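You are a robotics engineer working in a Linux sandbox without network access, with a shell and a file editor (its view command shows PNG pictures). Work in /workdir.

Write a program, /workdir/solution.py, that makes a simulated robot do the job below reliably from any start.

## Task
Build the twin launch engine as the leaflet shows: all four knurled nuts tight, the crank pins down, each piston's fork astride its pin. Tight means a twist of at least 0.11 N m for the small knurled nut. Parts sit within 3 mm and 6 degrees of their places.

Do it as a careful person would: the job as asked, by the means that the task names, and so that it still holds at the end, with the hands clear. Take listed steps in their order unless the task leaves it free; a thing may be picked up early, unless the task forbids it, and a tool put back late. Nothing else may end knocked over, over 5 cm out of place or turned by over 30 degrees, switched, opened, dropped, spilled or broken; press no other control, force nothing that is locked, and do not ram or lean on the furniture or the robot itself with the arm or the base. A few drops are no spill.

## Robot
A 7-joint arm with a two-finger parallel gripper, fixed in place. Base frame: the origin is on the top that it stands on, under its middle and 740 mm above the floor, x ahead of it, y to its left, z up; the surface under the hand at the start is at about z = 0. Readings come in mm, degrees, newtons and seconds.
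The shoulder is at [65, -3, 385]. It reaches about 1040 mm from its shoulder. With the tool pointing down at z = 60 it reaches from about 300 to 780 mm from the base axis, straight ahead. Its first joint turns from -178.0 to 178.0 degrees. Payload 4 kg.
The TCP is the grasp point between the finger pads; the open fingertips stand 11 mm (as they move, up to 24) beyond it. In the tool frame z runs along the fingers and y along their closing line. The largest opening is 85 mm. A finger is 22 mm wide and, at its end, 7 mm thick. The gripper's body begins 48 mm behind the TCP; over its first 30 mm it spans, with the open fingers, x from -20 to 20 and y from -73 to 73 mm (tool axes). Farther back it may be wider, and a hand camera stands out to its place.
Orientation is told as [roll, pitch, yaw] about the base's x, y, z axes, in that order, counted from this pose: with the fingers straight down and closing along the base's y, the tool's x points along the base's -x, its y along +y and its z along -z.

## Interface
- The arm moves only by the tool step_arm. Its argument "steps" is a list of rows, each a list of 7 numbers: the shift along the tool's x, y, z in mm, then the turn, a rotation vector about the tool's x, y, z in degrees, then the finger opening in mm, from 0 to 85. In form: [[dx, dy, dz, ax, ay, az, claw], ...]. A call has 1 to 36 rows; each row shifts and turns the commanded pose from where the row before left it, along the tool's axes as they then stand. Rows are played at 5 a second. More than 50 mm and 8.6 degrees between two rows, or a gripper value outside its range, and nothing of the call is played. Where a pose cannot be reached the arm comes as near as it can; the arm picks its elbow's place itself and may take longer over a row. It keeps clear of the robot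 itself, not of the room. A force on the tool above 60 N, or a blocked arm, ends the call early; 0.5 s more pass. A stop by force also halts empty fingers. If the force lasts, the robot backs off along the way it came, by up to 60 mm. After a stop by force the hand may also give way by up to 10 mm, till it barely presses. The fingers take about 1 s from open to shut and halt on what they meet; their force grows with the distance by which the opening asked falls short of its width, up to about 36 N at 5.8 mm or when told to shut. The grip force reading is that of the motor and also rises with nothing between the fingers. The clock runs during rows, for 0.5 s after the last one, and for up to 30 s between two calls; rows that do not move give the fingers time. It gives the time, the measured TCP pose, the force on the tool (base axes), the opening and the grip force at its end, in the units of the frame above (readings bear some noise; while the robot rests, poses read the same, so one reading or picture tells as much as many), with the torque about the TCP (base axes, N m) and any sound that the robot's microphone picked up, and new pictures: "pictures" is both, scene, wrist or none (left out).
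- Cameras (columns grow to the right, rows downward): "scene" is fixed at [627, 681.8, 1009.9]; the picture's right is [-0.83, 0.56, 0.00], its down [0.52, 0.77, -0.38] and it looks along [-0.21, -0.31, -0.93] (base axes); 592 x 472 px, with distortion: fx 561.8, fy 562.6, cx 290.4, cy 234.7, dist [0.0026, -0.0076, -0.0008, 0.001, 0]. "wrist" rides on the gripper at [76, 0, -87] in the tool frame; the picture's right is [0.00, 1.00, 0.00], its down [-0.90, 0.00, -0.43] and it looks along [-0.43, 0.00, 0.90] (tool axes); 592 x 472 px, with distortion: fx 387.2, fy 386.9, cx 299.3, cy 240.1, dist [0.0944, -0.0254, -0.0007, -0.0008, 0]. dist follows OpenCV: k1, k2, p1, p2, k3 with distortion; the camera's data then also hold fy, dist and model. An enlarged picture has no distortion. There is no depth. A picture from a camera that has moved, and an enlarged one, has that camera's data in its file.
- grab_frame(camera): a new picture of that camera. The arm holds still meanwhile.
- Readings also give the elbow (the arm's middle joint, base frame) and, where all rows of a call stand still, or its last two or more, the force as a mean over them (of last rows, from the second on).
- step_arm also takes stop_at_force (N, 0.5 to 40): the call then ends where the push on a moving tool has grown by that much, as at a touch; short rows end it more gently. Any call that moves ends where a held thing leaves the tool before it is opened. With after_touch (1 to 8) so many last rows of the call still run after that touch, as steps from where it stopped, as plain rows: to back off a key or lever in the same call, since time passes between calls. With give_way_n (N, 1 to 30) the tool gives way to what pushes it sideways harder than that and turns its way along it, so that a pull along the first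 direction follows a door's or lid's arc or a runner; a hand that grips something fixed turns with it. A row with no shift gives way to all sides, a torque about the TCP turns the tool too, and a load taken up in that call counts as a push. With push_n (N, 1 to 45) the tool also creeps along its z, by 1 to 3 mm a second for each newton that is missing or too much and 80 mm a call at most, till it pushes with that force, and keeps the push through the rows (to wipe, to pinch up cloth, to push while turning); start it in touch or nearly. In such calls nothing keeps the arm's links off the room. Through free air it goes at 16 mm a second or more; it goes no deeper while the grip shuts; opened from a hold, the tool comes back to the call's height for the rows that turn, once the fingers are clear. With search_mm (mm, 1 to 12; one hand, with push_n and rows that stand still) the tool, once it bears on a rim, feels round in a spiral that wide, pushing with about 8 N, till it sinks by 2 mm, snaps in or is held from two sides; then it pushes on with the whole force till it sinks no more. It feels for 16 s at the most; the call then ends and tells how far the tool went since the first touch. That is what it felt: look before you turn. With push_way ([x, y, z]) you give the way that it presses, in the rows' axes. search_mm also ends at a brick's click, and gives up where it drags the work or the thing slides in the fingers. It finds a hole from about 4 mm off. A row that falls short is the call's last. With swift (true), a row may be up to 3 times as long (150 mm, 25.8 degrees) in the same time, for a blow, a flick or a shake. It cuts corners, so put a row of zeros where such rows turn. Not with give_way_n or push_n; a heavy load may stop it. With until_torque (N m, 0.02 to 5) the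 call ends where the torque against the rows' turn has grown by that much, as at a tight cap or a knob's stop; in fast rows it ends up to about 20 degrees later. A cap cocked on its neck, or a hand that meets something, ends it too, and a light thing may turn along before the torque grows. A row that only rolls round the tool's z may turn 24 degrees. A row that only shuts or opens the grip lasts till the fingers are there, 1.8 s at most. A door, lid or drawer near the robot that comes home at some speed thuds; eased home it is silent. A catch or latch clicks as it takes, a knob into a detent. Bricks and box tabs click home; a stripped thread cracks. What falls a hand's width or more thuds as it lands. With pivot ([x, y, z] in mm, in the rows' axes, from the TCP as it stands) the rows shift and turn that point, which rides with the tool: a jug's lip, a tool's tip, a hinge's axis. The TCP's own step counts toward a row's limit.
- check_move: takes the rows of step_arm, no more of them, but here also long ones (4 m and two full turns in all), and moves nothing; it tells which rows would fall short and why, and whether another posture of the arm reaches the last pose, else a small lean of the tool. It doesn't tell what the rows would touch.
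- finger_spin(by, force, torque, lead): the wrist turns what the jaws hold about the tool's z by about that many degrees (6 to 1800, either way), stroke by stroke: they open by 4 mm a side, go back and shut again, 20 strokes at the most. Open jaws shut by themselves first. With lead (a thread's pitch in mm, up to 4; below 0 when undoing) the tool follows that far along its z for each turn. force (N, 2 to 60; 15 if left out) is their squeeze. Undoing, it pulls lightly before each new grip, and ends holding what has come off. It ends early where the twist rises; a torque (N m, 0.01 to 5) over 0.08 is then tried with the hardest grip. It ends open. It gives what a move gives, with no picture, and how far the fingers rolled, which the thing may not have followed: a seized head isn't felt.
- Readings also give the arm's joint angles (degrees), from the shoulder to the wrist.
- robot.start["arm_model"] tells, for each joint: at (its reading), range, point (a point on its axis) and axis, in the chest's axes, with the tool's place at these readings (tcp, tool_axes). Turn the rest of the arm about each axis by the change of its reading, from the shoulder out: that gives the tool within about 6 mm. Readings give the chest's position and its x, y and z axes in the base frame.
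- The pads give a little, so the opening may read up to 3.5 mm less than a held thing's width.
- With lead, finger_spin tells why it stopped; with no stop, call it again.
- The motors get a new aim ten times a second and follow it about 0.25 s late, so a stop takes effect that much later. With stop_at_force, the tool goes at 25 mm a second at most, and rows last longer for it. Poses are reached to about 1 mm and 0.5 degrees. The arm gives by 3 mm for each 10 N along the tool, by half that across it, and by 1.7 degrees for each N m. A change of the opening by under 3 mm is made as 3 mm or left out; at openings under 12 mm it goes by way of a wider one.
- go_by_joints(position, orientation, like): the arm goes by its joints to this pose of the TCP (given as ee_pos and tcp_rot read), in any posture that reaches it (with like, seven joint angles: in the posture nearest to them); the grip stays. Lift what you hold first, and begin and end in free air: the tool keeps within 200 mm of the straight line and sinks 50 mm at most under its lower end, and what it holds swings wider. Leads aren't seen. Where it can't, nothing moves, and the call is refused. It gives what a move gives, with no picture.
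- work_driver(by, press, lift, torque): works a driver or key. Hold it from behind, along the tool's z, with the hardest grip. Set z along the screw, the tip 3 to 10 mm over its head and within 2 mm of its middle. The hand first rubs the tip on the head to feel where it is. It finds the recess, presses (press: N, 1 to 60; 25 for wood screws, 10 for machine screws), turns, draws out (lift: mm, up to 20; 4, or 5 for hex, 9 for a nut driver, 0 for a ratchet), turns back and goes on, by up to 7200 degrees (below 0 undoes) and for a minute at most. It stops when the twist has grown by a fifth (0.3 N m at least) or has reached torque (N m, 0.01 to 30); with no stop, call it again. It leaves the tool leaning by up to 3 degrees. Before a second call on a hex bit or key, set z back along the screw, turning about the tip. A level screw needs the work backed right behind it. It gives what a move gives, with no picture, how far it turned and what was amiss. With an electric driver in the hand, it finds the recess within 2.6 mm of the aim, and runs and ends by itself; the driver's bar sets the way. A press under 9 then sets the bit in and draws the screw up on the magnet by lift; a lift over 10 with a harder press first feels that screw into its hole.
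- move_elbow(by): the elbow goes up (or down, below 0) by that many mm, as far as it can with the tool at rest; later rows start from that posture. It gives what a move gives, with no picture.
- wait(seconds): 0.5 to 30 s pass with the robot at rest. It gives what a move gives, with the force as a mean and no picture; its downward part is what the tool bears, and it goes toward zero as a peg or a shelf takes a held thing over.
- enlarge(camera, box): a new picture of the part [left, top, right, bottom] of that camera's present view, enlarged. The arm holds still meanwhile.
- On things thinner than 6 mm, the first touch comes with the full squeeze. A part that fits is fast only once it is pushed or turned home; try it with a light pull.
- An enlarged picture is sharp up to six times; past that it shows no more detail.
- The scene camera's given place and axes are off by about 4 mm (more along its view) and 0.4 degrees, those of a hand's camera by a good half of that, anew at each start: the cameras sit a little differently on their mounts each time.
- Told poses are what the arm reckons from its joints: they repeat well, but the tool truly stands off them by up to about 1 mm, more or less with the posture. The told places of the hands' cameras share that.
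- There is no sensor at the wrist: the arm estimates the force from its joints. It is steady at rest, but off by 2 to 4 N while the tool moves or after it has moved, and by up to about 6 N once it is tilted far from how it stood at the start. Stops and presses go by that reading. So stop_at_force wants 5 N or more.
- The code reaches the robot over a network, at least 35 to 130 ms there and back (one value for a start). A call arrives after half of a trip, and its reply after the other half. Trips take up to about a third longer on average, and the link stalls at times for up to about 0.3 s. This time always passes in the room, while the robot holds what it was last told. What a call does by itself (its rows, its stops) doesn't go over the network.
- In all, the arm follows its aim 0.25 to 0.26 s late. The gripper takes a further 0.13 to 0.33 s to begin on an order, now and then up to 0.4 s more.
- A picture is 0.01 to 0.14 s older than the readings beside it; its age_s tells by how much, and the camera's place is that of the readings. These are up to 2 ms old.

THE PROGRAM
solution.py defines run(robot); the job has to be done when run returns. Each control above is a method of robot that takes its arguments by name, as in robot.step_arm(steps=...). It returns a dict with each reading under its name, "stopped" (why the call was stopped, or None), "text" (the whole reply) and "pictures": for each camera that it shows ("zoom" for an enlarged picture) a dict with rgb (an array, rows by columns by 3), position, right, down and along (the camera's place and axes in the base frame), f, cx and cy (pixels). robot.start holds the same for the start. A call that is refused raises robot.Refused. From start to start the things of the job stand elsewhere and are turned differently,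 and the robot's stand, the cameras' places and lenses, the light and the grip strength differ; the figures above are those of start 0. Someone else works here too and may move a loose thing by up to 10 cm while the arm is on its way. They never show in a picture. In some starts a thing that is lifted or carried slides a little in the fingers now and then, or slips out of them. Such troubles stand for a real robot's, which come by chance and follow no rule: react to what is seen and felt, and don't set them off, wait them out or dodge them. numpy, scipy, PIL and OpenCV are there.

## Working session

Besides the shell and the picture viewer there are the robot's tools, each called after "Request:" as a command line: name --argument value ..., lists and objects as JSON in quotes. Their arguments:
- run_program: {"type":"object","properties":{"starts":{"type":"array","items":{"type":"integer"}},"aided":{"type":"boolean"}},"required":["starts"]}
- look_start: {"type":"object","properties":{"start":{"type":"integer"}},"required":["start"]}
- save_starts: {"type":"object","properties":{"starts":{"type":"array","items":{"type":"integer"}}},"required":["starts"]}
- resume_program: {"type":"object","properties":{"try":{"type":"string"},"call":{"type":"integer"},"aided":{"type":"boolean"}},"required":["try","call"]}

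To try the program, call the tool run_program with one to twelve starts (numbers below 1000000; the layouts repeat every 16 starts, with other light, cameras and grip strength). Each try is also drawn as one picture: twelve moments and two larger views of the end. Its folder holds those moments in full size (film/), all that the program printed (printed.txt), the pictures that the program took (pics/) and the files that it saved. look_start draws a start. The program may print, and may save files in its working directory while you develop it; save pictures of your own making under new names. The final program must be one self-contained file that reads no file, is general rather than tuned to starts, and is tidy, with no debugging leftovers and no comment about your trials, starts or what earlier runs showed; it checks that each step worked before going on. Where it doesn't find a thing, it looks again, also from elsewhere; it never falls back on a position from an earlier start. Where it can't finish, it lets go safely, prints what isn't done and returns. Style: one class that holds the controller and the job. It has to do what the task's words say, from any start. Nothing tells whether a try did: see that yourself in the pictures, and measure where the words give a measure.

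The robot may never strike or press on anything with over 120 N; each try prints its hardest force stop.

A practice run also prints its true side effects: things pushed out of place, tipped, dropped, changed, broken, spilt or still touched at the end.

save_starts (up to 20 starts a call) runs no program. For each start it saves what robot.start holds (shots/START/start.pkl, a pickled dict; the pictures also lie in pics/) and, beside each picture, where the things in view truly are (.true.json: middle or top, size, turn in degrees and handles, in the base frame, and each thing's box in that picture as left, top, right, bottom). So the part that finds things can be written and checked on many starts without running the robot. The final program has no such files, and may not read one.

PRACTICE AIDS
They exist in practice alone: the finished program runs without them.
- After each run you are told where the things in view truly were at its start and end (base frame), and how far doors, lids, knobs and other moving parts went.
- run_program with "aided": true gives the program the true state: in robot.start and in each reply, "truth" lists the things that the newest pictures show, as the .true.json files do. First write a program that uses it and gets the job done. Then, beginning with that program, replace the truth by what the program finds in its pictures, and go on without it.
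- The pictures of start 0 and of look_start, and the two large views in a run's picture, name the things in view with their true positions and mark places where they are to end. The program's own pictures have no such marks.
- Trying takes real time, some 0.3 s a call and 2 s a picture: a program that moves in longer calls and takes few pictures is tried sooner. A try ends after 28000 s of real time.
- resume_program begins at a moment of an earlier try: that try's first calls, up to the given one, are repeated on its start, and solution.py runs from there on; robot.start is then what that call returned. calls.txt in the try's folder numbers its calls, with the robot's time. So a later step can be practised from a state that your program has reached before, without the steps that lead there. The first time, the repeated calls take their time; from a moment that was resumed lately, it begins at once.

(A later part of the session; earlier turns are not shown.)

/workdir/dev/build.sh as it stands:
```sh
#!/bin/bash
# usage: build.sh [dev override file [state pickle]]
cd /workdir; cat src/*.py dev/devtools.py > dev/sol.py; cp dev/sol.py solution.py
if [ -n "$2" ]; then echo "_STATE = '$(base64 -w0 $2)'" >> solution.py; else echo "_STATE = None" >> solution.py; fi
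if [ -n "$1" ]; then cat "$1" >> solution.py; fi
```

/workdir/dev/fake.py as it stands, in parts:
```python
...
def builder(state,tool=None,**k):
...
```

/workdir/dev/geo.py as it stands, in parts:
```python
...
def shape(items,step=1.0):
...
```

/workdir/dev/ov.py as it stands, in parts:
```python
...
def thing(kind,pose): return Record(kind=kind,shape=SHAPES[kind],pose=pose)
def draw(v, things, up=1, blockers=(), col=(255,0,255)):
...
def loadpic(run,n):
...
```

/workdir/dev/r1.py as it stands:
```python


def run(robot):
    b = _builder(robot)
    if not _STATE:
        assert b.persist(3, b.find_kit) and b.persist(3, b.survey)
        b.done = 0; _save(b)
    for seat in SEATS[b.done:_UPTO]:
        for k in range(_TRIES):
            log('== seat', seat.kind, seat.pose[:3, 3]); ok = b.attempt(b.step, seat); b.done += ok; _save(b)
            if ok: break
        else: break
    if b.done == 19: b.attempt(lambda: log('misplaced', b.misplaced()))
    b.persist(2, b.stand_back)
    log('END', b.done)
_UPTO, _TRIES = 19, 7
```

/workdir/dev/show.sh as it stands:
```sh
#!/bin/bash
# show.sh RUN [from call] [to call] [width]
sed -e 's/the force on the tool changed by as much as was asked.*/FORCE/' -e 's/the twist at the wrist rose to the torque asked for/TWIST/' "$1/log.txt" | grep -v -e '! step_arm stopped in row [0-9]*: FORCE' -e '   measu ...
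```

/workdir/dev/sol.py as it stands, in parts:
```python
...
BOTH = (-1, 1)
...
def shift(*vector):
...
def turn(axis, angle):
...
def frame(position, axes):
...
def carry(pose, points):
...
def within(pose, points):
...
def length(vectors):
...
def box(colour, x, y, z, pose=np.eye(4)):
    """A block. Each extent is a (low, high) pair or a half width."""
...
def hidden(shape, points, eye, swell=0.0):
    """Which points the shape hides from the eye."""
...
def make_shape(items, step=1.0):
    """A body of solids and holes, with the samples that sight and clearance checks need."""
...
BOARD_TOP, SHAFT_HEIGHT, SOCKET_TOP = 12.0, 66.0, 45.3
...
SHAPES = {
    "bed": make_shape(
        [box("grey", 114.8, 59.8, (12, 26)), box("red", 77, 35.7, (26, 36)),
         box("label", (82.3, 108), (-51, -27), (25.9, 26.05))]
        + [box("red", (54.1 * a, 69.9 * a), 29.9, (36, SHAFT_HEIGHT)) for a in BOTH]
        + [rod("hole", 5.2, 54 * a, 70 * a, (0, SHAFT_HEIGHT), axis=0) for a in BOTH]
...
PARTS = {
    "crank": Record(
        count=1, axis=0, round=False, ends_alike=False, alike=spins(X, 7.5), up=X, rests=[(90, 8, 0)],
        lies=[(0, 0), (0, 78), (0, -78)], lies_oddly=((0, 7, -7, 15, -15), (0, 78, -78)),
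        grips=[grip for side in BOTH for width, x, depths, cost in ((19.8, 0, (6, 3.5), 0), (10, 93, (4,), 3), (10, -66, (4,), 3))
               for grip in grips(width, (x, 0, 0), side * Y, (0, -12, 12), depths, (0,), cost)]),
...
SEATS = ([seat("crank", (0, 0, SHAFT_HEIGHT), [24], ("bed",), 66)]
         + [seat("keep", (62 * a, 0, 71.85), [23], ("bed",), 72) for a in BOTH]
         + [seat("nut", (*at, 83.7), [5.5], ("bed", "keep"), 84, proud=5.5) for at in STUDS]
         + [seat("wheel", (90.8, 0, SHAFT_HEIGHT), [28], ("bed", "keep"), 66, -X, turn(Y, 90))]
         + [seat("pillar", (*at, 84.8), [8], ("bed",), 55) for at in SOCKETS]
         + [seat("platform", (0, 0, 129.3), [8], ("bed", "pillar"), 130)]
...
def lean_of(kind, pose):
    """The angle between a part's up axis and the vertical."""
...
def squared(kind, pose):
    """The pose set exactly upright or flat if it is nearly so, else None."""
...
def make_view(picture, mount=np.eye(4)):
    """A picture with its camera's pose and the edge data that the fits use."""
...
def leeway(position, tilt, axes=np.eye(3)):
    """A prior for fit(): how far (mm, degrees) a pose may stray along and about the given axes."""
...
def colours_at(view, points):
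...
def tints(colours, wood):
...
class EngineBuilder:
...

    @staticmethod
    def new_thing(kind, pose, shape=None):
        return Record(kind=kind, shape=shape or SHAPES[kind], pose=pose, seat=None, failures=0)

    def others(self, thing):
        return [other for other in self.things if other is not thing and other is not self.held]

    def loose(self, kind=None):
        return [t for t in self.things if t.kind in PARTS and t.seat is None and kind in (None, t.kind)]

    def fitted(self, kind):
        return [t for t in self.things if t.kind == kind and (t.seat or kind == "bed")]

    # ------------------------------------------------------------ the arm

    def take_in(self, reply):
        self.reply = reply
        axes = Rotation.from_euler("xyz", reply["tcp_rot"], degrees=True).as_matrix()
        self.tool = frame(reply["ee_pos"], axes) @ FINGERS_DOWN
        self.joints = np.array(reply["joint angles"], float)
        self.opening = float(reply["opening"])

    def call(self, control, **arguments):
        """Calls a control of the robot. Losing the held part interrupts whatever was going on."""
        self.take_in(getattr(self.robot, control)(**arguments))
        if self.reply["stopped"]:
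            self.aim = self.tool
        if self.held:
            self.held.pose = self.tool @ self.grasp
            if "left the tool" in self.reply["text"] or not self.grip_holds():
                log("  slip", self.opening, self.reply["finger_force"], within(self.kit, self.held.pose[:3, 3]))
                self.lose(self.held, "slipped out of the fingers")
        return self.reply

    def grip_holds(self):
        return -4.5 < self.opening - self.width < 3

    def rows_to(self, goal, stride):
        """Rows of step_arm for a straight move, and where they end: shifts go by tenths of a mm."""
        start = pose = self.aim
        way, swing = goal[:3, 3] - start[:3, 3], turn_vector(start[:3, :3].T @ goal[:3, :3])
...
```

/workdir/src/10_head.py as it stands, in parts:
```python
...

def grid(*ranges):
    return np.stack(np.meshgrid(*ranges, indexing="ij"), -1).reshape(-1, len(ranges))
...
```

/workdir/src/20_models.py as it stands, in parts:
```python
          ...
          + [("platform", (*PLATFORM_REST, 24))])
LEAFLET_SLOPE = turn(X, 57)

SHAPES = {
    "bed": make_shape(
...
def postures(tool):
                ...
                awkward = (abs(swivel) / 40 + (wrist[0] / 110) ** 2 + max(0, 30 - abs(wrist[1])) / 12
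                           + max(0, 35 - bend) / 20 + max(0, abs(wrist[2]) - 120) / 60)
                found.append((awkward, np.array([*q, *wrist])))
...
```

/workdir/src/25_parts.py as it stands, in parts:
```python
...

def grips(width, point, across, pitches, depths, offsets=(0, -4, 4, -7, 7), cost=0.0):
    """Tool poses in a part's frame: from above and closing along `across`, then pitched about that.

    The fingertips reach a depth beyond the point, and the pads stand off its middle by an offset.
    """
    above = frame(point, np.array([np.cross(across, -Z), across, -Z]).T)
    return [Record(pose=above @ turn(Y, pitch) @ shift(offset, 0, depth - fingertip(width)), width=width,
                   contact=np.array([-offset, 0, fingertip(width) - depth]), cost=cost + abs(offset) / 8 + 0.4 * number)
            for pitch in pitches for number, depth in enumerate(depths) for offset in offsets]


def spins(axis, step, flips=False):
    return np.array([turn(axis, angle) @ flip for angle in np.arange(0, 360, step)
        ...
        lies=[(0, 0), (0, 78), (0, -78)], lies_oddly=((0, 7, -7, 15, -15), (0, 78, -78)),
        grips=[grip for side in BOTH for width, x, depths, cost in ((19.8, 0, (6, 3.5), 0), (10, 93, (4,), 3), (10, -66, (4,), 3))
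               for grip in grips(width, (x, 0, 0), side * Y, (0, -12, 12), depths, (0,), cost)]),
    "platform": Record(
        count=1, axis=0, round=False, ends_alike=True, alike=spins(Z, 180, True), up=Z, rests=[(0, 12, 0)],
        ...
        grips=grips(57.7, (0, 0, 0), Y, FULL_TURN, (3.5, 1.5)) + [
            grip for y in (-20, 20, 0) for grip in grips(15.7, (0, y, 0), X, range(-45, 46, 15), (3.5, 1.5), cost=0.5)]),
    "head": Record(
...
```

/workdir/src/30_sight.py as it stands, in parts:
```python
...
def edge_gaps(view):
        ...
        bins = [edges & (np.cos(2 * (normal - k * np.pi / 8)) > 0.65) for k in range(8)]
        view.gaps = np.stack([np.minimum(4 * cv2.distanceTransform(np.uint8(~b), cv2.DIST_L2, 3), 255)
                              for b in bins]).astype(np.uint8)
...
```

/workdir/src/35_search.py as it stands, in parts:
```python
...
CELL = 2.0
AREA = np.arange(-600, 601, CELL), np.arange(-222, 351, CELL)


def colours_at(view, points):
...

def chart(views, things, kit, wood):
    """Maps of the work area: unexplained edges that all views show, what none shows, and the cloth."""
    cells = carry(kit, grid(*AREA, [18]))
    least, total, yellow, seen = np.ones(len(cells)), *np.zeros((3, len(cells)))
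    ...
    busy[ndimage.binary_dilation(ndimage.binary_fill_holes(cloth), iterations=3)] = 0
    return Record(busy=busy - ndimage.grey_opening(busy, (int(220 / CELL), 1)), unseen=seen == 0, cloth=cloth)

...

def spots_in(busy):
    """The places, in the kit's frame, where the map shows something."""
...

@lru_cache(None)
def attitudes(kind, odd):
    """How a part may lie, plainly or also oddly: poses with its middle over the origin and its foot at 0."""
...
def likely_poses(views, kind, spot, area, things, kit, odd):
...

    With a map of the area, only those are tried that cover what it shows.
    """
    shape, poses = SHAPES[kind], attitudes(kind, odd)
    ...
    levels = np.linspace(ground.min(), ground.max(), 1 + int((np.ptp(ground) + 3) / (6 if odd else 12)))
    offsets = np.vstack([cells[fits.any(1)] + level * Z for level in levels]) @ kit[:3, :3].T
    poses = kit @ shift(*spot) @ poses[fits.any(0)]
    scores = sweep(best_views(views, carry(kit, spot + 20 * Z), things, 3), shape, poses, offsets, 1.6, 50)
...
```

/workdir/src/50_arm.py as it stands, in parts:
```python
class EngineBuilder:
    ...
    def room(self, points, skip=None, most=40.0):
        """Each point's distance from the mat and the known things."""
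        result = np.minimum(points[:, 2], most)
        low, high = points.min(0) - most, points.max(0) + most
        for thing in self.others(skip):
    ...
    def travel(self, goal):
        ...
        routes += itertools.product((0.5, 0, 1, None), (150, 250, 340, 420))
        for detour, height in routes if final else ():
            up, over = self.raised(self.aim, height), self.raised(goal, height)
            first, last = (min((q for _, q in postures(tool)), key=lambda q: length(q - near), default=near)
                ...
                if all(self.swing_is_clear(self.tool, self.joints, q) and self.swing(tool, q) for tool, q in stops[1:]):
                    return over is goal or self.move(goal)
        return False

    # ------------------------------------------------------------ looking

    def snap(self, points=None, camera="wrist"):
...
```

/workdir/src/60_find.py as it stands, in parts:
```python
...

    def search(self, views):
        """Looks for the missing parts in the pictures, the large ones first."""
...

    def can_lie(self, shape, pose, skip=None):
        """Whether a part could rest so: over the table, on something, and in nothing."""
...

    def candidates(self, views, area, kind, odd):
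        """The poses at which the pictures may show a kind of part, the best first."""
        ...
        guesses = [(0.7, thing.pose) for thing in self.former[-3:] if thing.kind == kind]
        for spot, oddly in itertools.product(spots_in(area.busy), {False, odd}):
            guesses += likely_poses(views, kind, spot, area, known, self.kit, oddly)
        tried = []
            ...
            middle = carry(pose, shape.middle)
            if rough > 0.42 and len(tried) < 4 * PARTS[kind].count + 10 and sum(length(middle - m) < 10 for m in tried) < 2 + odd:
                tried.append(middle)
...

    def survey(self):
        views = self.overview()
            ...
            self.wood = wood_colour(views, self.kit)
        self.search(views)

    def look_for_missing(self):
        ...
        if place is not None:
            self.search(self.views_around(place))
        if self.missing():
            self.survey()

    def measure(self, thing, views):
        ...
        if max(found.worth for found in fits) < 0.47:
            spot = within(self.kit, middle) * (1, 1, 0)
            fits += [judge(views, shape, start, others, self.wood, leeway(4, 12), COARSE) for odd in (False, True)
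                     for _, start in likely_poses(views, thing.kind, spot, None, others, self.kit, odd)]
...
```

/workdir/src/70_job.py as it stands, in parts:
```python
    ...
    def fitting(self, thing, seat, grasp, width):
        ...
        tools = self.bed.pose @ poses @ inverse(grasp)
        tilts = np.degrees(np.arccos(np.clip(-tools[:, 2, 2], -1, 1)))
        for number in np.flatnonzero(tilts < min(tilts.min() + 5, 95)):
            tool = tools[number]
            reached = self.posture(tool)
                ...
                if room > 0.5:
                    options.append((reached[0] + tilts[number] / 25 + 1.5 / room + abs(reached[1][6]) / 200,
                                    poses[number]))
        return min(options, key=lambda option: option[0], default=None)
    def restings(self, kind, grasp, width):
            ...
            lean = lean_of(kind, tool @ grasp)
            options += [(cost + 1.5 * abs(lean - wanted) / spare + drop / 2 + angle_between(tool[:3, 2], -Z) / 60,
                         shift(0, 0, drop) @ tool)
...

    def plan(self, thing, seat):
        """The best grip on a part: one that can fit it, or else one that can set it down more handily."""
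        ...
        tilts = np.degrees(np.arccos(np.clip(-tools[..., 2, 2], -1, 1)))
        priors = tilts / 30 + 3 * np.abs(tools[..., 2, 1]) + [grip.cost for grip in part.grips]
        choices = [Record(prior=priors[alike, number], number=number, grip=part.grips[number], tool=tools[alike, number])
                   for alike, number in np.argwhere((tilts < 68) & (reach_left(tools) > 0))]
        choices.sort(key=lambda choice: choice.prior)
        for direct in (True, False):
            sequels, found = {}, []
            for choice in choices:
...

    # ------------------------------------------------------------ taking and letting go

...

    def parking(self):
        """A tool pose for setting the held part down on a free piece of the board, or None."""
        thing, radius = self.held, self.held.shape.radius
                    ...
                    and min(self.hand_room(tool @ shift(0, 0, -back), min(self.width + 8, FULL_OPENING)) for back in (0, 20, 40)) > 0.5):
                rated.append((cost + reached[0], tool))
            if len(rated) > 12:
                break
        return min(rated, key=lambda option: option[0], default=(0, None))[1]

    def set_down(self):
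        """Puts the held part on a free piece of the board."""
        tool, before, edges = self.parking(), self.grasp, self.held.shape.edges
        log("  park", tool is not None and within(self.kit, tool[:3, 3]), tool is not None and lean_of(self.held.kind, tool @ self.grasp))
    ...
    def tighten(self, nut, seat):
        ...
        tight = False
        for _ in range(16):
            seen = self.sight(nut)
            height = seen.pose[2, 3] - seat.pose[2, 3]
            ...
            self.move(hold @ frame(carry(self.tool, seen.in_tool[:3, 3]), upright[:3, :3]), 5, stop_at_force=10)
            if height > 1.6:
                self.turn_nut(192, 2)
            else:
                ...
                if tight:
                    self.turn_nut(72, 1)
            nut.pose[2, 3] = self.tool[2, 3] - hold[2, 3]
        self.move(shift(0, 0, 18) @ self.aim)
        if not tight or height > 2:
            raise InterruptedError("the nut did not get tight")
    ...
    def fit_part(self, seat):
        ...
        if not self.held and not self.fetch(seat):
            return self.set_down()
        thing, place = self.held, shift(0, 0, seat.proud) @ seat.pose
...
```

```bash
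cd /workdir; mkdir -p bak/src_034; cp src/* bak/src_034/; python - <<'E'
import re
def sub(f,a,b,n=1):
    s=open(f).read(); assert s.count(a)>=1,(f,a); assert n!=1 or s.count(a)==1,(f,a,s.count(a)); open(f,'w').write(s.replace(a,b))
# walls
sub('src/20_models.py','''LEAFLET_SLOPE = turn(X, 57)
''','''LEAFLET_SLOPE = turn(X, 57)
WALLS = (660, 545)
''')
sub('src/50_arm.py','''        """Each point's distance from the mat and the known things."""
        result = np.minimum(points[:, 2], most)
''','''        """Each point's distance from the mat, the walls and the known things."""
        result = np.minimum(points[:, 2], most)
        if self.kit is not None:
            result = np.minimum(result, (WALLS - within(self.kit, points)[:, :2]).min(1))
''')
# crank grips
sub('src/25_parts.py','''def grips(width, point, across, pitches, depths, offsets=(0, -4, 4, -7, 7), cost=0.0):''','''def grips(width, point, across, pitches, depths, offsets=(0, -4, 4, -7, 7), cost=0.0, above=Z, single=False):''')
sub('src/25_parts.py','''    The fingertips reach a depth beyond the point, and the pads stand off its middle by an offset.
    """
    above = frame(point, np.array([np.cross(across, -Z), across, -Z]).T)
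    return [Record(pose=above @ turn(Y, pitch) @ shift(offset, 0, depth - fingertip(width)), width=width,
                   contact=np.array([-offset, 0, fingertip(width) - depth]), cost=cost + abs(offset) / 8 + 0.4 * number)
''','''    The fingertips reach a depth beyond the point, and the pads stand off its middle by an offset.
    A single grip does not repeat with the turns that leave the part alike.
    """
    plain = frame(point, np.array([np.cross(above, across), across, -above]).T)
    return [Record(pose=plain @ turn(Y, pitch) @ shift(offset, 0, depth - fingertip(width)), width=width, single=single,
                   contact=np.array([-offset, 0, fingertip(width) - depth]), cost=cost + abs(offset) / 8 + 0.4 * number)
''')
sub('src/25_parts.py','''        grips=[grip for side in BOTH for width, x, depths, cost in ((19.8, 0, (6, 3.5), 0), (10, 93, (4,), 3), (10, -66, (4,), 3))
               for grip in grips(width, (x, 0, 0), side * Y, (0, -12, 12), depths, (0,), cost)]),
''','''        grips=crank_grips()),
''')
sub('src/25_parts.py','''def spins(axis''','''def crank_grips():
    """By the sleeve; else across a pair of webs, or along both pairs on the side of the pins."""
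    found = []
    for side in BOTH:
        found += grips(19.8, (0, 0, 0), side * Y, (0, -12, 12), (6, 3.5), (0,))
        found += grips(69.8, (0, 0, -12), side * X, range(-90, 91, 6), (5,), (-5.5, 5.5), 1.5, single=True)
        for x, roll in itertools.product((-24, 24), (0, 80, -80)):
            _, across, above = turn(X, roll)[:3, :3].T
            width = 26.7 if roll else 19.6
            found += grips(width, (x, 0, -3.6 * bool(roll)), side * across, (0,), (5,), (0,), 1.5, above, True)
    return found


def spins(axis''')
sub('src/25_parts.py','''for grip in grips(15.7, (0, y, 0), X, range(-45, 46, 15), (3.5, 1.5), cost=0.5)]),''','''for grip in grips(15.7, (0, y, 0), X, HALF_TURN, (3.5, 1.5), cost=0.5)]),''')
sub('src/70_job.py','''        priors = tilts / 30 + 3 * np.abs(tools[..., 2, 1]) + [grip.cost for grip in part.grips]
        choices = [Record(prior=priors[alike, number], number=number, grip=part.grips[number], tool=tools[alike, number])
                   for alike, number in np.argwhere((tilts < 68) & (reach_left(tools) > 0))]
''','''        priors = tilts / 30 + 3 * np.abs(tools[..., 2, 1]) + [grip.cost for grip in part.grips]
        usable = (tilts < 68) & (reach_left(tools) > 0)
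        usable[1:, [grip.single for grip in part.grips]] = False
        choices = [Record(prior=priors[alike, number], number=number, grip=part.grips[number], tool=tools[alike, number])
                   for alike, number in np.argwhere(usable)]
''')
sub('src/70_job.py','''        for number in np.flatnonzero(tilts < min(tilts.min() + 5, 95)):''','''        slants = np.degrees(np.arccos(np.clip(-(tools @ CAMERA)[:, 2, 2], -1, 1)))
        for number in np.flatnonzero((tilts < tilts.min() + 5) & (slants < 68)):''')
sub('src/70_job.py','''                    options.append((reached[0] + tilts[number] / 25 + 1.5 / room + abs(reached[1][6]) / 200,
                                    poses[number]))''','''                    awkward = tilts[number] / 25 + (max(0, slants[number] - 30) / 25) ** 2 + abs(reached[1][6]) / 200
                    options.append((reached[0] + awkward + 1.5 / room, poses[number]))''')
# tighten
sub('src/70_job.py','''            if height > 1.6:
                self.turn_nut(192, 2)''','''            if height > 2.6 and number < 6:
                self.turn_nut(192, 2)''')
sub('src/70_job.py','''        for _ in range(16):
            seen = self.sight(nut)''','''        for number in range(12):
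            seen = self.sight(nut)''')
sub('src/70_job.py','''self.turn_nut(72, 1)''','''self.turn_nut(72, 2)''')
sub('src/70_job.py','''if not tight or height > 2:''','''if not tight or height > 3.5:''')
sub('src/30_sight.py','''np.minimum(4 * cv2.distanceTransform(np.uint8(~b), cv2.DIST_L2, 3), 255)''','''4 * np.minimum(cv2.distanceTransform(np.uint8(~b), cv2.DIST_L2, 3), 63.75)''')
E
dev/build.sh dev/r1.py; export OMP_NUM_THREADS=1 OPENBLAS_NUM_THREADS=1; cd dev; (python t_all.py nodet 0 11 14 15 8 12 1 > /tmp/a.txt 2>&1 &  python t_all.py nodet 6 9 5 2 3 4 7 > /tmp/b.txt 2>&1; wait); cat /tmp/a.txt /tmp/b.txt
```

```text
L0 1s missing {}: nut[-377, 43, 6] l90 9.9 PARK w17+12 t15 (2s) | 
L11 1s missing {}: crank[36, -75, 22] l90 5.4 w70+7 t4 (2s) | keep[-380, -124, 14] l17 9.7 w58+12 t39 (0s) | 
L14 1s missing {}: 
L15 1s missing {}: crank[29, -78, 22] l90 6.5 w70+4 t2 (2s) | keep[-374, -171, 15] l20 5.9 w16+12 t10 (2s) | 
L8 1s missing {}: head[374, -108, 8] l42 3.5 w18+12 t42 (10s) | 
L12 1s missing {}: [ERR wheel [-2.  1.  2.]] [ERR cylinder [-1.  3. -1.]] [ERR keep [1. 2. 3.]] [ERR keep [0. 2. 2.]] [ERR crank [-25.  -5.   0.]] nut[-381, -24, 9] l9 3.7 w17+12 t9 (9s) | nut[-338, -200, 13] l90 8.7 PARK w17+12 t18 (2s) | wheel[156, 175, 13] l0 7.2 w72+4 t45 (14s) | 
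L1 1s missing {}: head[379, -114, 2] l17 6.1 w18+12 t30 (4s) | 
L6 1s missing {}: cylinder[398, -101, 20] l90 5.3 w37+12 t31 (1s) | 
L9 1s missing {}: cylinder[394, -40, 19] l90 7.5 w37+12 t0 (1s) | head[262, -197, 7] l37 5.4 w18+12 t8 (6s) | head[355, -195, 8] l40 5.8 w38+12 t7 (7s) | 
L5 1s missing {}: [ERR keep [ 0. -0.  4.]] keep[-360, -87, 19] l0 6.9 w16+12 t45 (1s) | nut[-313, -203, 6] l0 1.8 PARK w17+12 t43 (7s) | nut[-364, -200, 7] l0 2.5 PARK w17+12 t48 (5s) | cylinder[194, 139, 19] l90 8.3 w37+12 t4 (1s) | 
L2 1s missing {}: keep[-255, -19, 18] l14 6.8 w58+7 t44 (4s) | nut[-385, -35, 7] l90 6.1 w17+12 t45 (4s) | 
L3 1s missing {}: [ERR keep [1. 0. 3.]] 
L4 1s missing {}: keep[-337, -116, 19] l0 5.8 w58+12 t30 (0s) | keep[-392, 11, 11] l90 8.8 PARK w58+12 t30 (1s) | nut[-244, -117, 18] l0 2.7 PARK w17+12 t11 (14s) | nut[-288, -205, 6] l0 8.9 w17+7 t45 (1s) | 
L7 1s missing {}: nut[-378, -186, 10] l45 6.3 w17+12 t18 (3s) | cylinder[212, 100, 12] l0 5.5 w37+12 t45 (2s) | 
```

```bash
cd /workdir; cat > /tmp/ed.py <<'E'
def sub(f,a,b,n=1):
    f='/workdir/src/'+f; s=open(f).read(); assert s.count(a)>=1,(f,a); assert n!=1 or s.count(a)==1,(f,a,s.count(a)); open(f,'w').write(s.replace(a,b))
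def between(f,a,b,new):
    f='/workdir/src/'+f; s=open(f).read(); assert s.count(a)==1,(a,s.count(a)); i=s.index(a); j=s.index(b,i+1); open(f,'w').write(s[:i]+new+s[j:])
E
cp /tmp/ed.py dev/ed.py; cd dev; python - <<'E'
from ed import *
between('70_job.py','    def plan(self, thing, seat):','    # ------------------------------------------------------------ taking and','''    @staticmethod
    def choices(thing):
        """The grips on a part that are within reach and not too slanted, the plainest first."""
        part = PARTS[thing.kind]
        tools = thing.pose @ part.alike[:, None] @ np.array([grip.pose for grip in part.grips])
        priors = tilt_of(tools) / 30 + 3 * np.abs(tools[..., 2, 1]) + [grip.cost for grip in part.grips]
        usable = (tilt_of(tools) < 68) & (reach_left(tools) > 0)
        usable[1:, [grip.single for grip in part.grips]] = False
        return sorted((Record(prior=priors[alike, number], number=number, grip=part.grips[number], tool=tools[alike, number])
                       for alike, number in np.argwhere(usable)), key=lambda choice: choice.prior)

    def best_grip(self, thing, choices, seat=None):
        """The handiest of the grips that can put a part on a seat or, with no seat given, set it down."""
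        sequels, found = {}, []
        for choice in choices:
            grip, number = choice.grip, choice.number
            if choice.prior > min([plan.cost - 1 for plan in found] + [20]) or len(found) > 40:
                break
            if sequels.get(number, True) is None:
                continue
            if not hasattr(choice, "rated"):
                choice.rated = self.rate_pick(thing, choice.tool, grip.width)
            if choice.rated and number not in sequels:
                grasp = inverse(grip.pose)
                sequels[number] = (self.fitting(thing, seat, grasp, grip.width) if seat else
                                   next(iter(self.restings(thing.kind, grasp, grip.width)), None))
            if choice.rated and sequels[number]:
                found.append(Record(cost=choice.prior + choice.rated[0] + sequels[number][0], tool=choice.tool,
                                    width=grip.width, opening=choice.rated[1], direct=seat is not None))
        return min(found, key=lambda plan: plan.cost, default=None)

    def cramped_grip(self, thing, choices):
        """Any grip that gets a part out of a tight spot."""
        roomiest = sorted(choices[::1 + len(choices) // 400], key=lambda c: -self.eased(thing, c.grip, c.tool, 0).room)
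        for plan in sorted((self.eased(thing, c.grip, c.tool, 500) for c in roomiest[:6]), key=lambda plan: -plan.room):
            rated = self.rate_pick(thing, plan.tool, plan.width)
            if rated:
                plan.cost, plan.opening, plan.direct = *rated, False
                return plan
        return None

    def plan(self, thing, seat):
        """The best grip on a part: one that can fit it, or else one that can set it down more handily."""
        choices = self.choices(thing)
        return self.best_grip(thing, choices, seat) or self.best_grip(thing, choices) or self.cramped_grip(thing, choices)

''')
sub('70_job.py','''        tilts = np.degrees(np.arccos(np.clip(-tools[:, 2, 2], -1, 1)))
        slants = np.degrees(np.arccos(np.clip(-(tools @ CAMERA)[:, 2, 2], -1, 1)))
''','''        tilts, slants = tilt_of(tools), tilt_of(tools @ CAMERA)
''')
sub('70_job.py','slants < 68','slants < 58')
sub('70_job.py','angle_between(tool[:3, 2], -Z) / 60','tilt_of(tool) / 60')
sub('10_head.py','''def grid(*ranges):''','''def tilt_of(poses):
    """How far the z axes of poses are from pointing straight down."""
    return np.degrees(np.arccos(np.clip(-poses[..., 2, 2], -1, 1)))


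def grid(*ranges):''')
sub('70_job.py','''    def parking(self):
        """A tool pose for setting the held part down on a free piece of the board, or None."""''','''    def parking(self, seat):
        """A tool pose for setting the held part down on the board, handy for its seat if one is given, or None."""''')
sub('70_job.py','''                rated.append((cost + reached[0], tool))
            if len(rated) > 12:
                break
        return min(rated, key=lambda option: option[0], default=(0, None))[1]

    def set_down(self):
        """Puts the held part on a free piece of the board."""
        tool, before, edges = self.parking(), self.grasp, self.held.shape.edges''','''                lying = self.new_thing(thing.kind, squared(thing.kind, tool @ self.grasp, 45))
                sequel = seat and self.best_grip(lying, self.choices(lying), seat)
                rated.append((cost + reached[0] + (sequel.cost if sequel else 12), tool))
            if len(rated) > 12:
                break
        return min(rated, key=lambda option: option[0], default=(0, None))[1]

    def set_down(self, seat=None):
        """Puts the held part on a free piece of the board."""
        tool, before, edges = self.parking(seat), self.grasp, self.held.shape.edges''')
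sub('70_job.py','return self.set_down()','return self.set_down(seat)',2)
E
grep -n "squared" ../src/*.py
```

```text
../src/25_parts.py:129:def squared(kind, pose):
../src/60_find.py:177:        level = squared(thing.kind, best.pose)
../src/70_job.py:208:                lying = self.new_thing(thing.kind, squared(thing.kind, tool @ self.grasp, 45))
```

```bash
cd /workdir/dev; python - <<'E'
from ed import *
sub('70_job.py','squared(thing.kind, tool @ self.grasp, 45)','tool @ self.grasp')
sub('35_search.py','''AREA = np.arange(-600, 601, CELL), np.arange(-222, 351, CELL)
''','''AREA = np.arange(-600, 601, CELL), np.arange(-222, 351, CELL)
LEDGES = (31, 48, 66, 82, 134, 178)
''')
sub('35_search.py','''def chart(views, things, kit, wood):
    """Maps of the work area: unexplained edges that all views show, what none shows, and the cloth."""
    cells = carry(kit, grid(*AREA, [18]))''','''def chart(views, things, kit, wood, ledge=0):
    """Maps of the work area: unexplained edges that all views show, what none shows, and the cloth.

    They are made for things that lie on the board and mat, or else on the engine at a ledge's height.
    """
    cells = carry(kit, grid(*AREA, [max(ledge, BOARD_TOP) + 6]))''')
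sub('35_search.py','''    return Record(busy=busy - ndimage.grey_opening(busy, (int(220 / CELL), 1)), unseen=seen == 0, cloth=cloth)''',
'''    busy -= ndimage.grey_opening(busy, (int(220 / CELL), 1))
    return Record(busy=busy, unseen=seen == 0, cloth=cloth, ledge=ledge)''')
between('35_search.py','def spots_in(busy):','@lru_cache(None)\ndef attitudes','''def spots_in(area):
    """The places, in the kit's frame, where the map shows something."""
    smooth = ndimage.gaussian_filter(area.busy, 2.5).ravel()
    cells, spots = grid(*AREA, [area.ledge]), np.zeros((0, 3))
    possible = (np.abs(cells[:, :2]) < (130, 75)).all(1) | (area.ledge == 0)
    for number in sorted(np.flatnonzero(possible & (smooth > 0.075)), key=lambda n: -smooth[n]):
        if (length(spots - cells[number]) > 21).all():
            spots = np.vstack([spots, cells[number]])
    return spots


''')
sub('35_search.py','''    With a map of the area, only those are tried that cover what it shows.
''','''    A spot at height 0 stands for the ground there. With a map of the area, only those poses are
    tried that cover what it shows.
''')
sub('35_search.py','''    offsets = np.vstack([cells[fits.any(1)] + level * Z for level in levels]) @ kit[:3, :3].T
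''','''    offsets = np.vstack([cells[fits.any(1)] + level * Z for level in ((-6, 0, 6) if spot[2] else levels)]) @ kit[:3, :3].T
''')
between('60_find.py','    def search(self, views):','    def can_lie','''    def search(self, views, ledges=()):
        """Looks for the missing parts in the pictures: the large ones, and those that lie plainly, first."""
        self.roll_call(views)
        areas = [chart(views, self.things, self.kit, self.wood, ledge) for ledge in (0, *ledges)]
        if areas[0].cloth.sum() > 3000 and not any(thing.kind == "cloth" for thing in self.things):
            low, high = np.percentile(grid(*AREA)[areas[0].cloth.ravel()], (6, 94), axis=0)
            folds = make_shape([box("cloth", (low[0], high[0]), (low[1], high[1]), (0, 20))], 8.0)
            self.things.append(self.new_thing("cloth", self.kit, folds))
        for odd, least in ((False, 0.36), (True, 0.33), (True, 0.2)):
            for kind, count in self.missing().items():
                for found in self.candidates(views, areas, kind, odd):
                    if count and found.worth > least and self.can_lie(SHAPES[kind], found.pose):
                        log("found", kind, within(self.kit, found.middle), lean_of(kind, found.pose), found.score, found.colour)
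                        self.things.append(self.new_thing(kind, found.pose))
                        taken = np.zeros_like(areas[0].unseen)
                        taken[cell_of(within(self.kit, carry(found.pose, SHAPES[kind].points)))] = True
                        taken, count = ndimage.binary_dilation(taken, iterations=3), count - 1
                        for area in areas:
                            area.busy[taken], area.unseen[taken] = 0, True

''')
sub('60_find.py','def candidates(self, views, area, kind, odd):','def candidates(self, views, areas, kind, odd):')
sub('60_find.py','''        for spot, oddly in itertools.product(spots_in(area.busy), {False, odd}):
            guesses += likely_poses(views, kind, spot, area, known, self.kit, oddly)''','''        for area in areas:
            for spot, oddly in itertools.product(spots_in(area), {False, odd}):
                guesses += likely_poses(views, kind, spot, area, known, self.kit, oddly)''')
sub('60_find.py','''len(tried) < 4 * PARTS[kind].count + 10 and''','''len(tried) < 4 * PARTS[kind].count + 6 + 4 * len(areas) and''')
sub('60_find.py','''    def survey(self):''','''    def survey(self, ledges=()):''')
sub('60_find.py','''        self.search(views)
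''','''        self.search(views, ledges)
''')
sub('60_find.py','''            self.search(self.views_around(place))
        if self.missing():
            self.survey()''','''            over_engine = length(within(self.kit, place)[:2]) < 170
            self.search(self.views_around(place), LEDGES if over_engine else ())
        if self.missing():
            self.survey(LEDGES)''')
sub('60_find.py','''            spot = within(self.kit, middle) * (1, 1, 0)
''','''            foot = carry(thing.pose, shape.edges)[:, 2].min()
            spot = np.array([*within(self.kit, middle)[:2], foot if foot > 22 else 0])
''')
E
cd ..; dev/build.sh dev/r1.py; dev/show.sh runs/034_start16 66 130 | head -30; ls runs/034_start16; sed -n '72,100p' runs/034_start16/calls.txt | awk '{printf "%s:%s ",$1,$4}'
```

```text
68   hand 10.00 0.47 0.83 (0 5 8) [2.32 0.00 18.99] [0.15 12.10 0.17]
71    ! step_arm stops so far: 1, the hardest at 60 N | stopped in row 3: the force on the tool passed its limit at 60 N (the readings are from after 
71 TROUBLE the arm found no free way
71 == seat crank [0.00 0.00 66.0]
72    ! go_by_joints stops so far: 1, the hardest at 60 N | stopped: the held thing left the tool; the commanded pose is now the measured one
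72   slip 0.00 17.10 [1.45 2.34 117.5]
72 TROUBLE the crank slipped out of the fingers
72 == seat crank [0.00 0.00 66.0]
84   ref 2 [26.0 55.0 0.00 47.0 -1.00 93.0 -26.0] [86.0 17.00 72.0 134.0 -33.0 29.0 -109.0]
85   ref 1 [56.0 35.0 36.0 91.0 -16.00 61.0 -68.0] [86.0 17.00 72.0 134.0 -33.0 29.0 -109.0]
86   ref 0 [71.0 24.0 54.0 114.0 -23.0 45.0 -90.0] [86.0 17.00 72.0 134.0 -33.0 29.0 -109.0]
86   ref 2 [71.0 24.0 54.0 114.0 -23.0 45.0 -90.0] [86.0 17.00 72.0 134.0 -33.0 29.0 -109.0]
87   ref 1 [80.0 18.00 64.0 126.0 -25.0 36.0 -101.0] [86.0 17.00 72.0 134.0 -33.0 29.0 -109.0]
87   ref 0 [80.0 18.00 64.0 126.0 -25.0 36.0 -101.0] [83.0 18.00 68.0 130.0 -29.0 33.0 -105.0]
87   ref 2 [80.0 18.00 64.0 126.0 -25.0 36.0 -101.0] [86.0 17.00 72.0 134.0 -33.0 29.0 -109.0]
87   ref 1 [80.0 18.00 64.0 126.0 -25.0 36.0 -101.0] [83.0 18.00 68.0 130.0 -29.0 33.0 -105.0]
87   ref 0 [80.0 18.00 64.0 126.0 -25.0 36.0 -101.0] [81.0 18.00 66.0 128.0 -27.0 35.0 -103.0]
87   ref 2 [80.0 18.00 64.0 126.0 -25.0 36.0 -101.0] [86.0 17.00 72.0 134.0 -33.0 29.0 -109.0]
87   ref 1 [80.0 18.00 64.0 126.0 -25.0 36.0 -101.0] [83.0 18.00 68.0 130.0 -29.0 33.0 -105.0]
87   ref 0 [80.0 18.00 64.0 126.0 -25.0 36.0 -101.0] [81.0 18.00 66.0 128.0 -27.0 35.0 -103.0]
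87   ref 2 [80.0 18.00 64.0 126.0 -25.0 36.0 -101.0] [86.0 17.00 72.0 134.0 -33.0 29.0 -109.0]
87   ref 1 [80.0 18.00 64.0 126.0 -25.0 36.0 -101.0] [83.0 18.00 68.0 130.0 -29.0 33.0 -105.0]
87   ref 0 [80.0 18.00 64.0 126.0 -25.0 36.0 -101.0] [81.0 18.00 66.0 128.0 -27.0 35.0 -103.0]
87   ref 2 [80.0 18.00 64.0 126.0 -25.0 36.0 -101.0] [86.0 17.00 72.0 134.0 -33.0 29.0 -109.0]
87   ref 1 [80.0 18.00 64.0 126.0 -25.0 36.0 -101.0] [83.0 18.00 68.0 130.0 -29.0 33.0 -105.0]
87   ref 0 [80.0 18.00 64.0 126.0 -25.0 36.0 -101.0] [81.0 18.00 66.0 128.0 -27.0 35.0 -103.0]
88   ref 2 [80.0 14.00 62.0 123.0 -16.00 39.0 -109.0] [99.0 15.00 86.0 131.0 -26.0 36.0 -116.0]
88   ref 1 [80.0 14.00 62.0 123.0 -16.00 39.0 -109.0] [89.0 15.00 74.0 127.0 -21.0 37.0 -112.0]
89   ref 0 [87.0 11.00 70.0 127.0 -15.00 37.0 -113.0] [89.0 15.00 74.0 127.0 -21.0 37.0 -112.0]
90   ref 2 [24.0 15.00 0.00 85.0 0.00 75.0 -107.0] [86.0 17.00 72.0 134.0 -33.0 29.0 -109.0]
calls.txt
film
film.png
log.txt
pics
printed.txt
solution.py
state_0051.pkl
state_0071.pkl
state_0072.pkl
state_0133.pkl
state_0165.pkl
state_0197.pkl
state_0229.pkl
state_0261.pkl
72:go_by_joints 73:step_arm 74:step_arm 75:go_by_joints 76:enlarge 77:enlarge 78:enlarge 79:enlarge 80:go_by_joints 81:enlarge 82:enlarge 83:enlarge 84:enlarge 85:go_by_joints 86:go_by_joints 87:go_by_joints 88:step_arm 89:go_by_joints 90:go_by_joints 91:go_by_joints 92:go_by_joints 93:go_by_joints 94:go_by_joints 95:go_by_joints 96:step_arm 97:go_by_joints 98:go_by_joints 99:step_arm 100:enlarge 
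```

```bash
cd /workdir; grep -h refused runs/034*/log.txt | sed -e 's/^[0-9|]* *//' -e 's/[0-9]\+/N/g' | sort | uniq -c | sort -rn | head; grep -h ' ref 0' runs/034*/log.txt | awk '{print $11,$12,$13,$14,$15,$16,$17}' | sort | uniq -c | sort -rn | head -20
```

```text
     71 ! refused go_by_joints it found no way there; nothing moved
     11 [-18.00 -16.00 0.00 133.0 -5.00 49.0 51.0]
      4 [81.0 18.00 66.0 128.0 -27.0 35.0 -103.0]
      3 [86.0 17.00 72.0 134.0 -33.0 29.0 -109.0]
      1 [89.0 15.00 74.0 127.0 -21.0 37.0 -112.0]
      1 [83.0 18.00 68.0 130.0 -29.0 33.0 -105.0]
      1 [38.0 64.0 -3.00 56.0 -50.0 28.0 43.0]
```

```bash
cd /workdir/dev; export OMP_NUM_THREADS=1 OPENBLAS_NUM_THREADS=1; python - <<'E'
from ed import *
sub('20_models.py','+ max(0, 35 - bend) / 20 +','+ max(0, 35 - bend) / 20 + max(0, bend - 118) / 6\n                           +')
sub('50_arm.py','''        for detour, height in routes if final else ():
''','''        refusals = 0
        for detour, height in routes if final else ():
''')
sub('50_arm.py','''                    return over is goal or self.move(goal)
        return False''','''                    return over is goal or self.move(goal)
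                refusals += 1
                if refusals > 3:
                    break
        return False''')
E
cat >> ov.py <<'E'
def views_of(run,calls,b,opening=85):
    import re
    P=sorted(int(re.search(r'(\d+)_zoom',f).group(1)) for f in glob.glob(run+'/pics/*_zoom.png'))
    E=[int(l.split()[0]) for l in open(run+'/calls.txt') if 'enlarge' in l]; E=E[len(E)-len(P):]; out=[]
    for c in calls:
        if c in E:
            v=make_view(loadpic(run,P[E.index(c)]),b.mount); v.tool=v.told@inverse(CAMERA); v.blockers=[Record(kind='hand',shape=hand_shape(round(opening)),pose=v.tool)]; out.append(v)
    return out
E
cd ..; dev/build.sh dev/r1.py; cat > /tmp/w.py <<'E'
import sys,re,time; sys.path.insert(0,'/workdir/dev')
from fake import *
R='/workdir/runs/034_start16'
b=builder(R+'/state_0072.pkl'); vs=views_of(R,range(73,104),b); print(len(vs),b.missing())
t0=time.time(); b.search(vs,LEDGES); print(time.time()-t0,b.missing())
ts=b.loose('crank')
if ts: print(inverse(b.kit)@ts[0].pose); p=b.plan(ts[0],SEATS[0]); print(p)
cv2.imwrite('/tmp/o.png',np.hstack([draw(v,ts) for v in best_views(vs,carry(b.kit,60*Z),[],3)])[...,::-1])
E
python /tmp/w.py
```

```text
12 {'crank': 1}
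gone wheel 0.40 0.06 521.52
57.931195974349976 {'crank': 1, 'wheel': 1}
```

View /tmp/o.png

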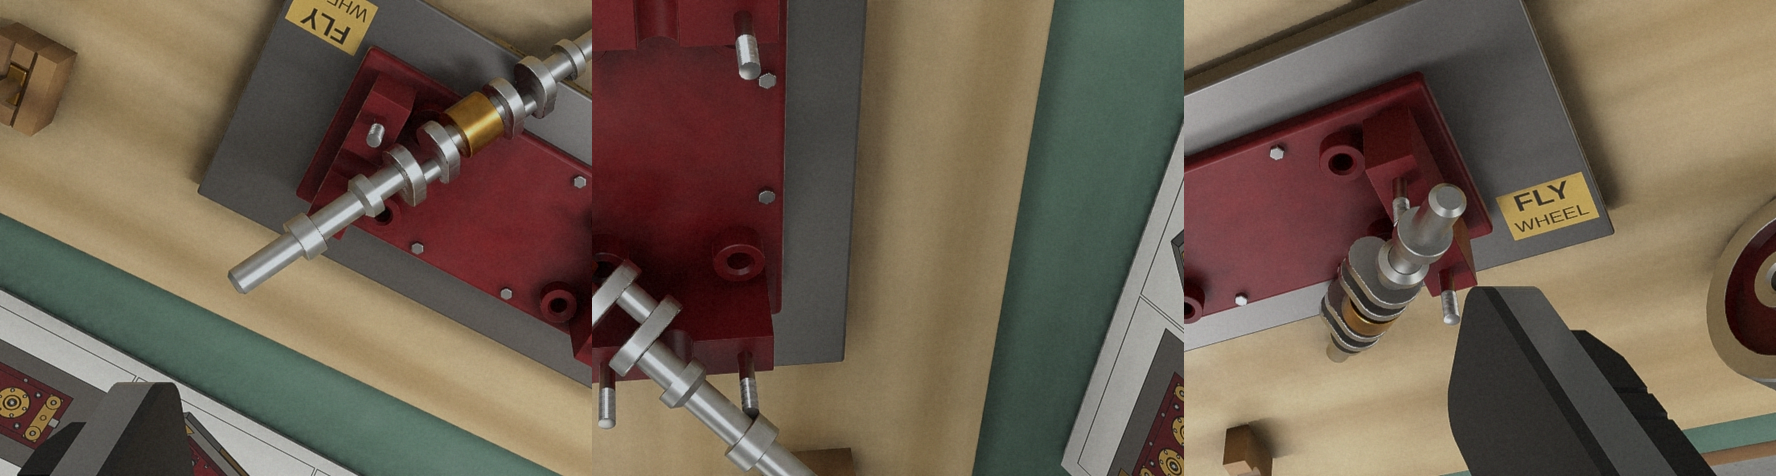

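```bash
cd /workdir; export OMP_NUM_THREADS=1 OPENBLAS_NUM_THREADS=1; cat > /tmp/w.py <<'E'
import sys,re,time; sys.path.insert(0,'/workdir/dev')
from fake import *
R='/workdir/runs/034_start16'
b=builder(R+'/state_0072.pkl'); vs=views_of(R,range(73,104),b); t=b.loose('wheel')[0]; print(b.wood)
sh=best_views(vs,carry(t.pose,t.shape.middle),b.others(t),3)
f=judge(sh,t.shape,t.pose,b.others(t),b.wood,leeway(1.5,2),(2.5,1)); t.pose=f.pose
for v in sh:
    pts=carry(t.pose,t.shape.skin); c,s=colours_at(v,pts); s&=~hidden(t.shape,t.shape.skin,within(t.pose,v.pose[:3,3]))
    for k in('red','steel'):
        cc=c[s&(t.shape.colours==k)]
        if len(cc): print(k,len(cc),np.median(cc,0),[np.median(x).round(2) for x in tints(cc,b.wood)])
cv2.imwrite('/tmp/o.png',np.hstack([draw(v,[t]) for v in sh])[...,::-1])
E
python /tmp/w.py; grep -h ' gone' runs/03*/log.txt | head
```

```text
[168. 149. 116.]
red 137 [72. 65. 55.] [np.float32(-0.1), np.float32(-0.0)]
steel 536 [111. 100.  79.] [np.float32(-0.06), np.float32(-0.01)]
103|204 gone wheel 0.40 0.06 521.52
```

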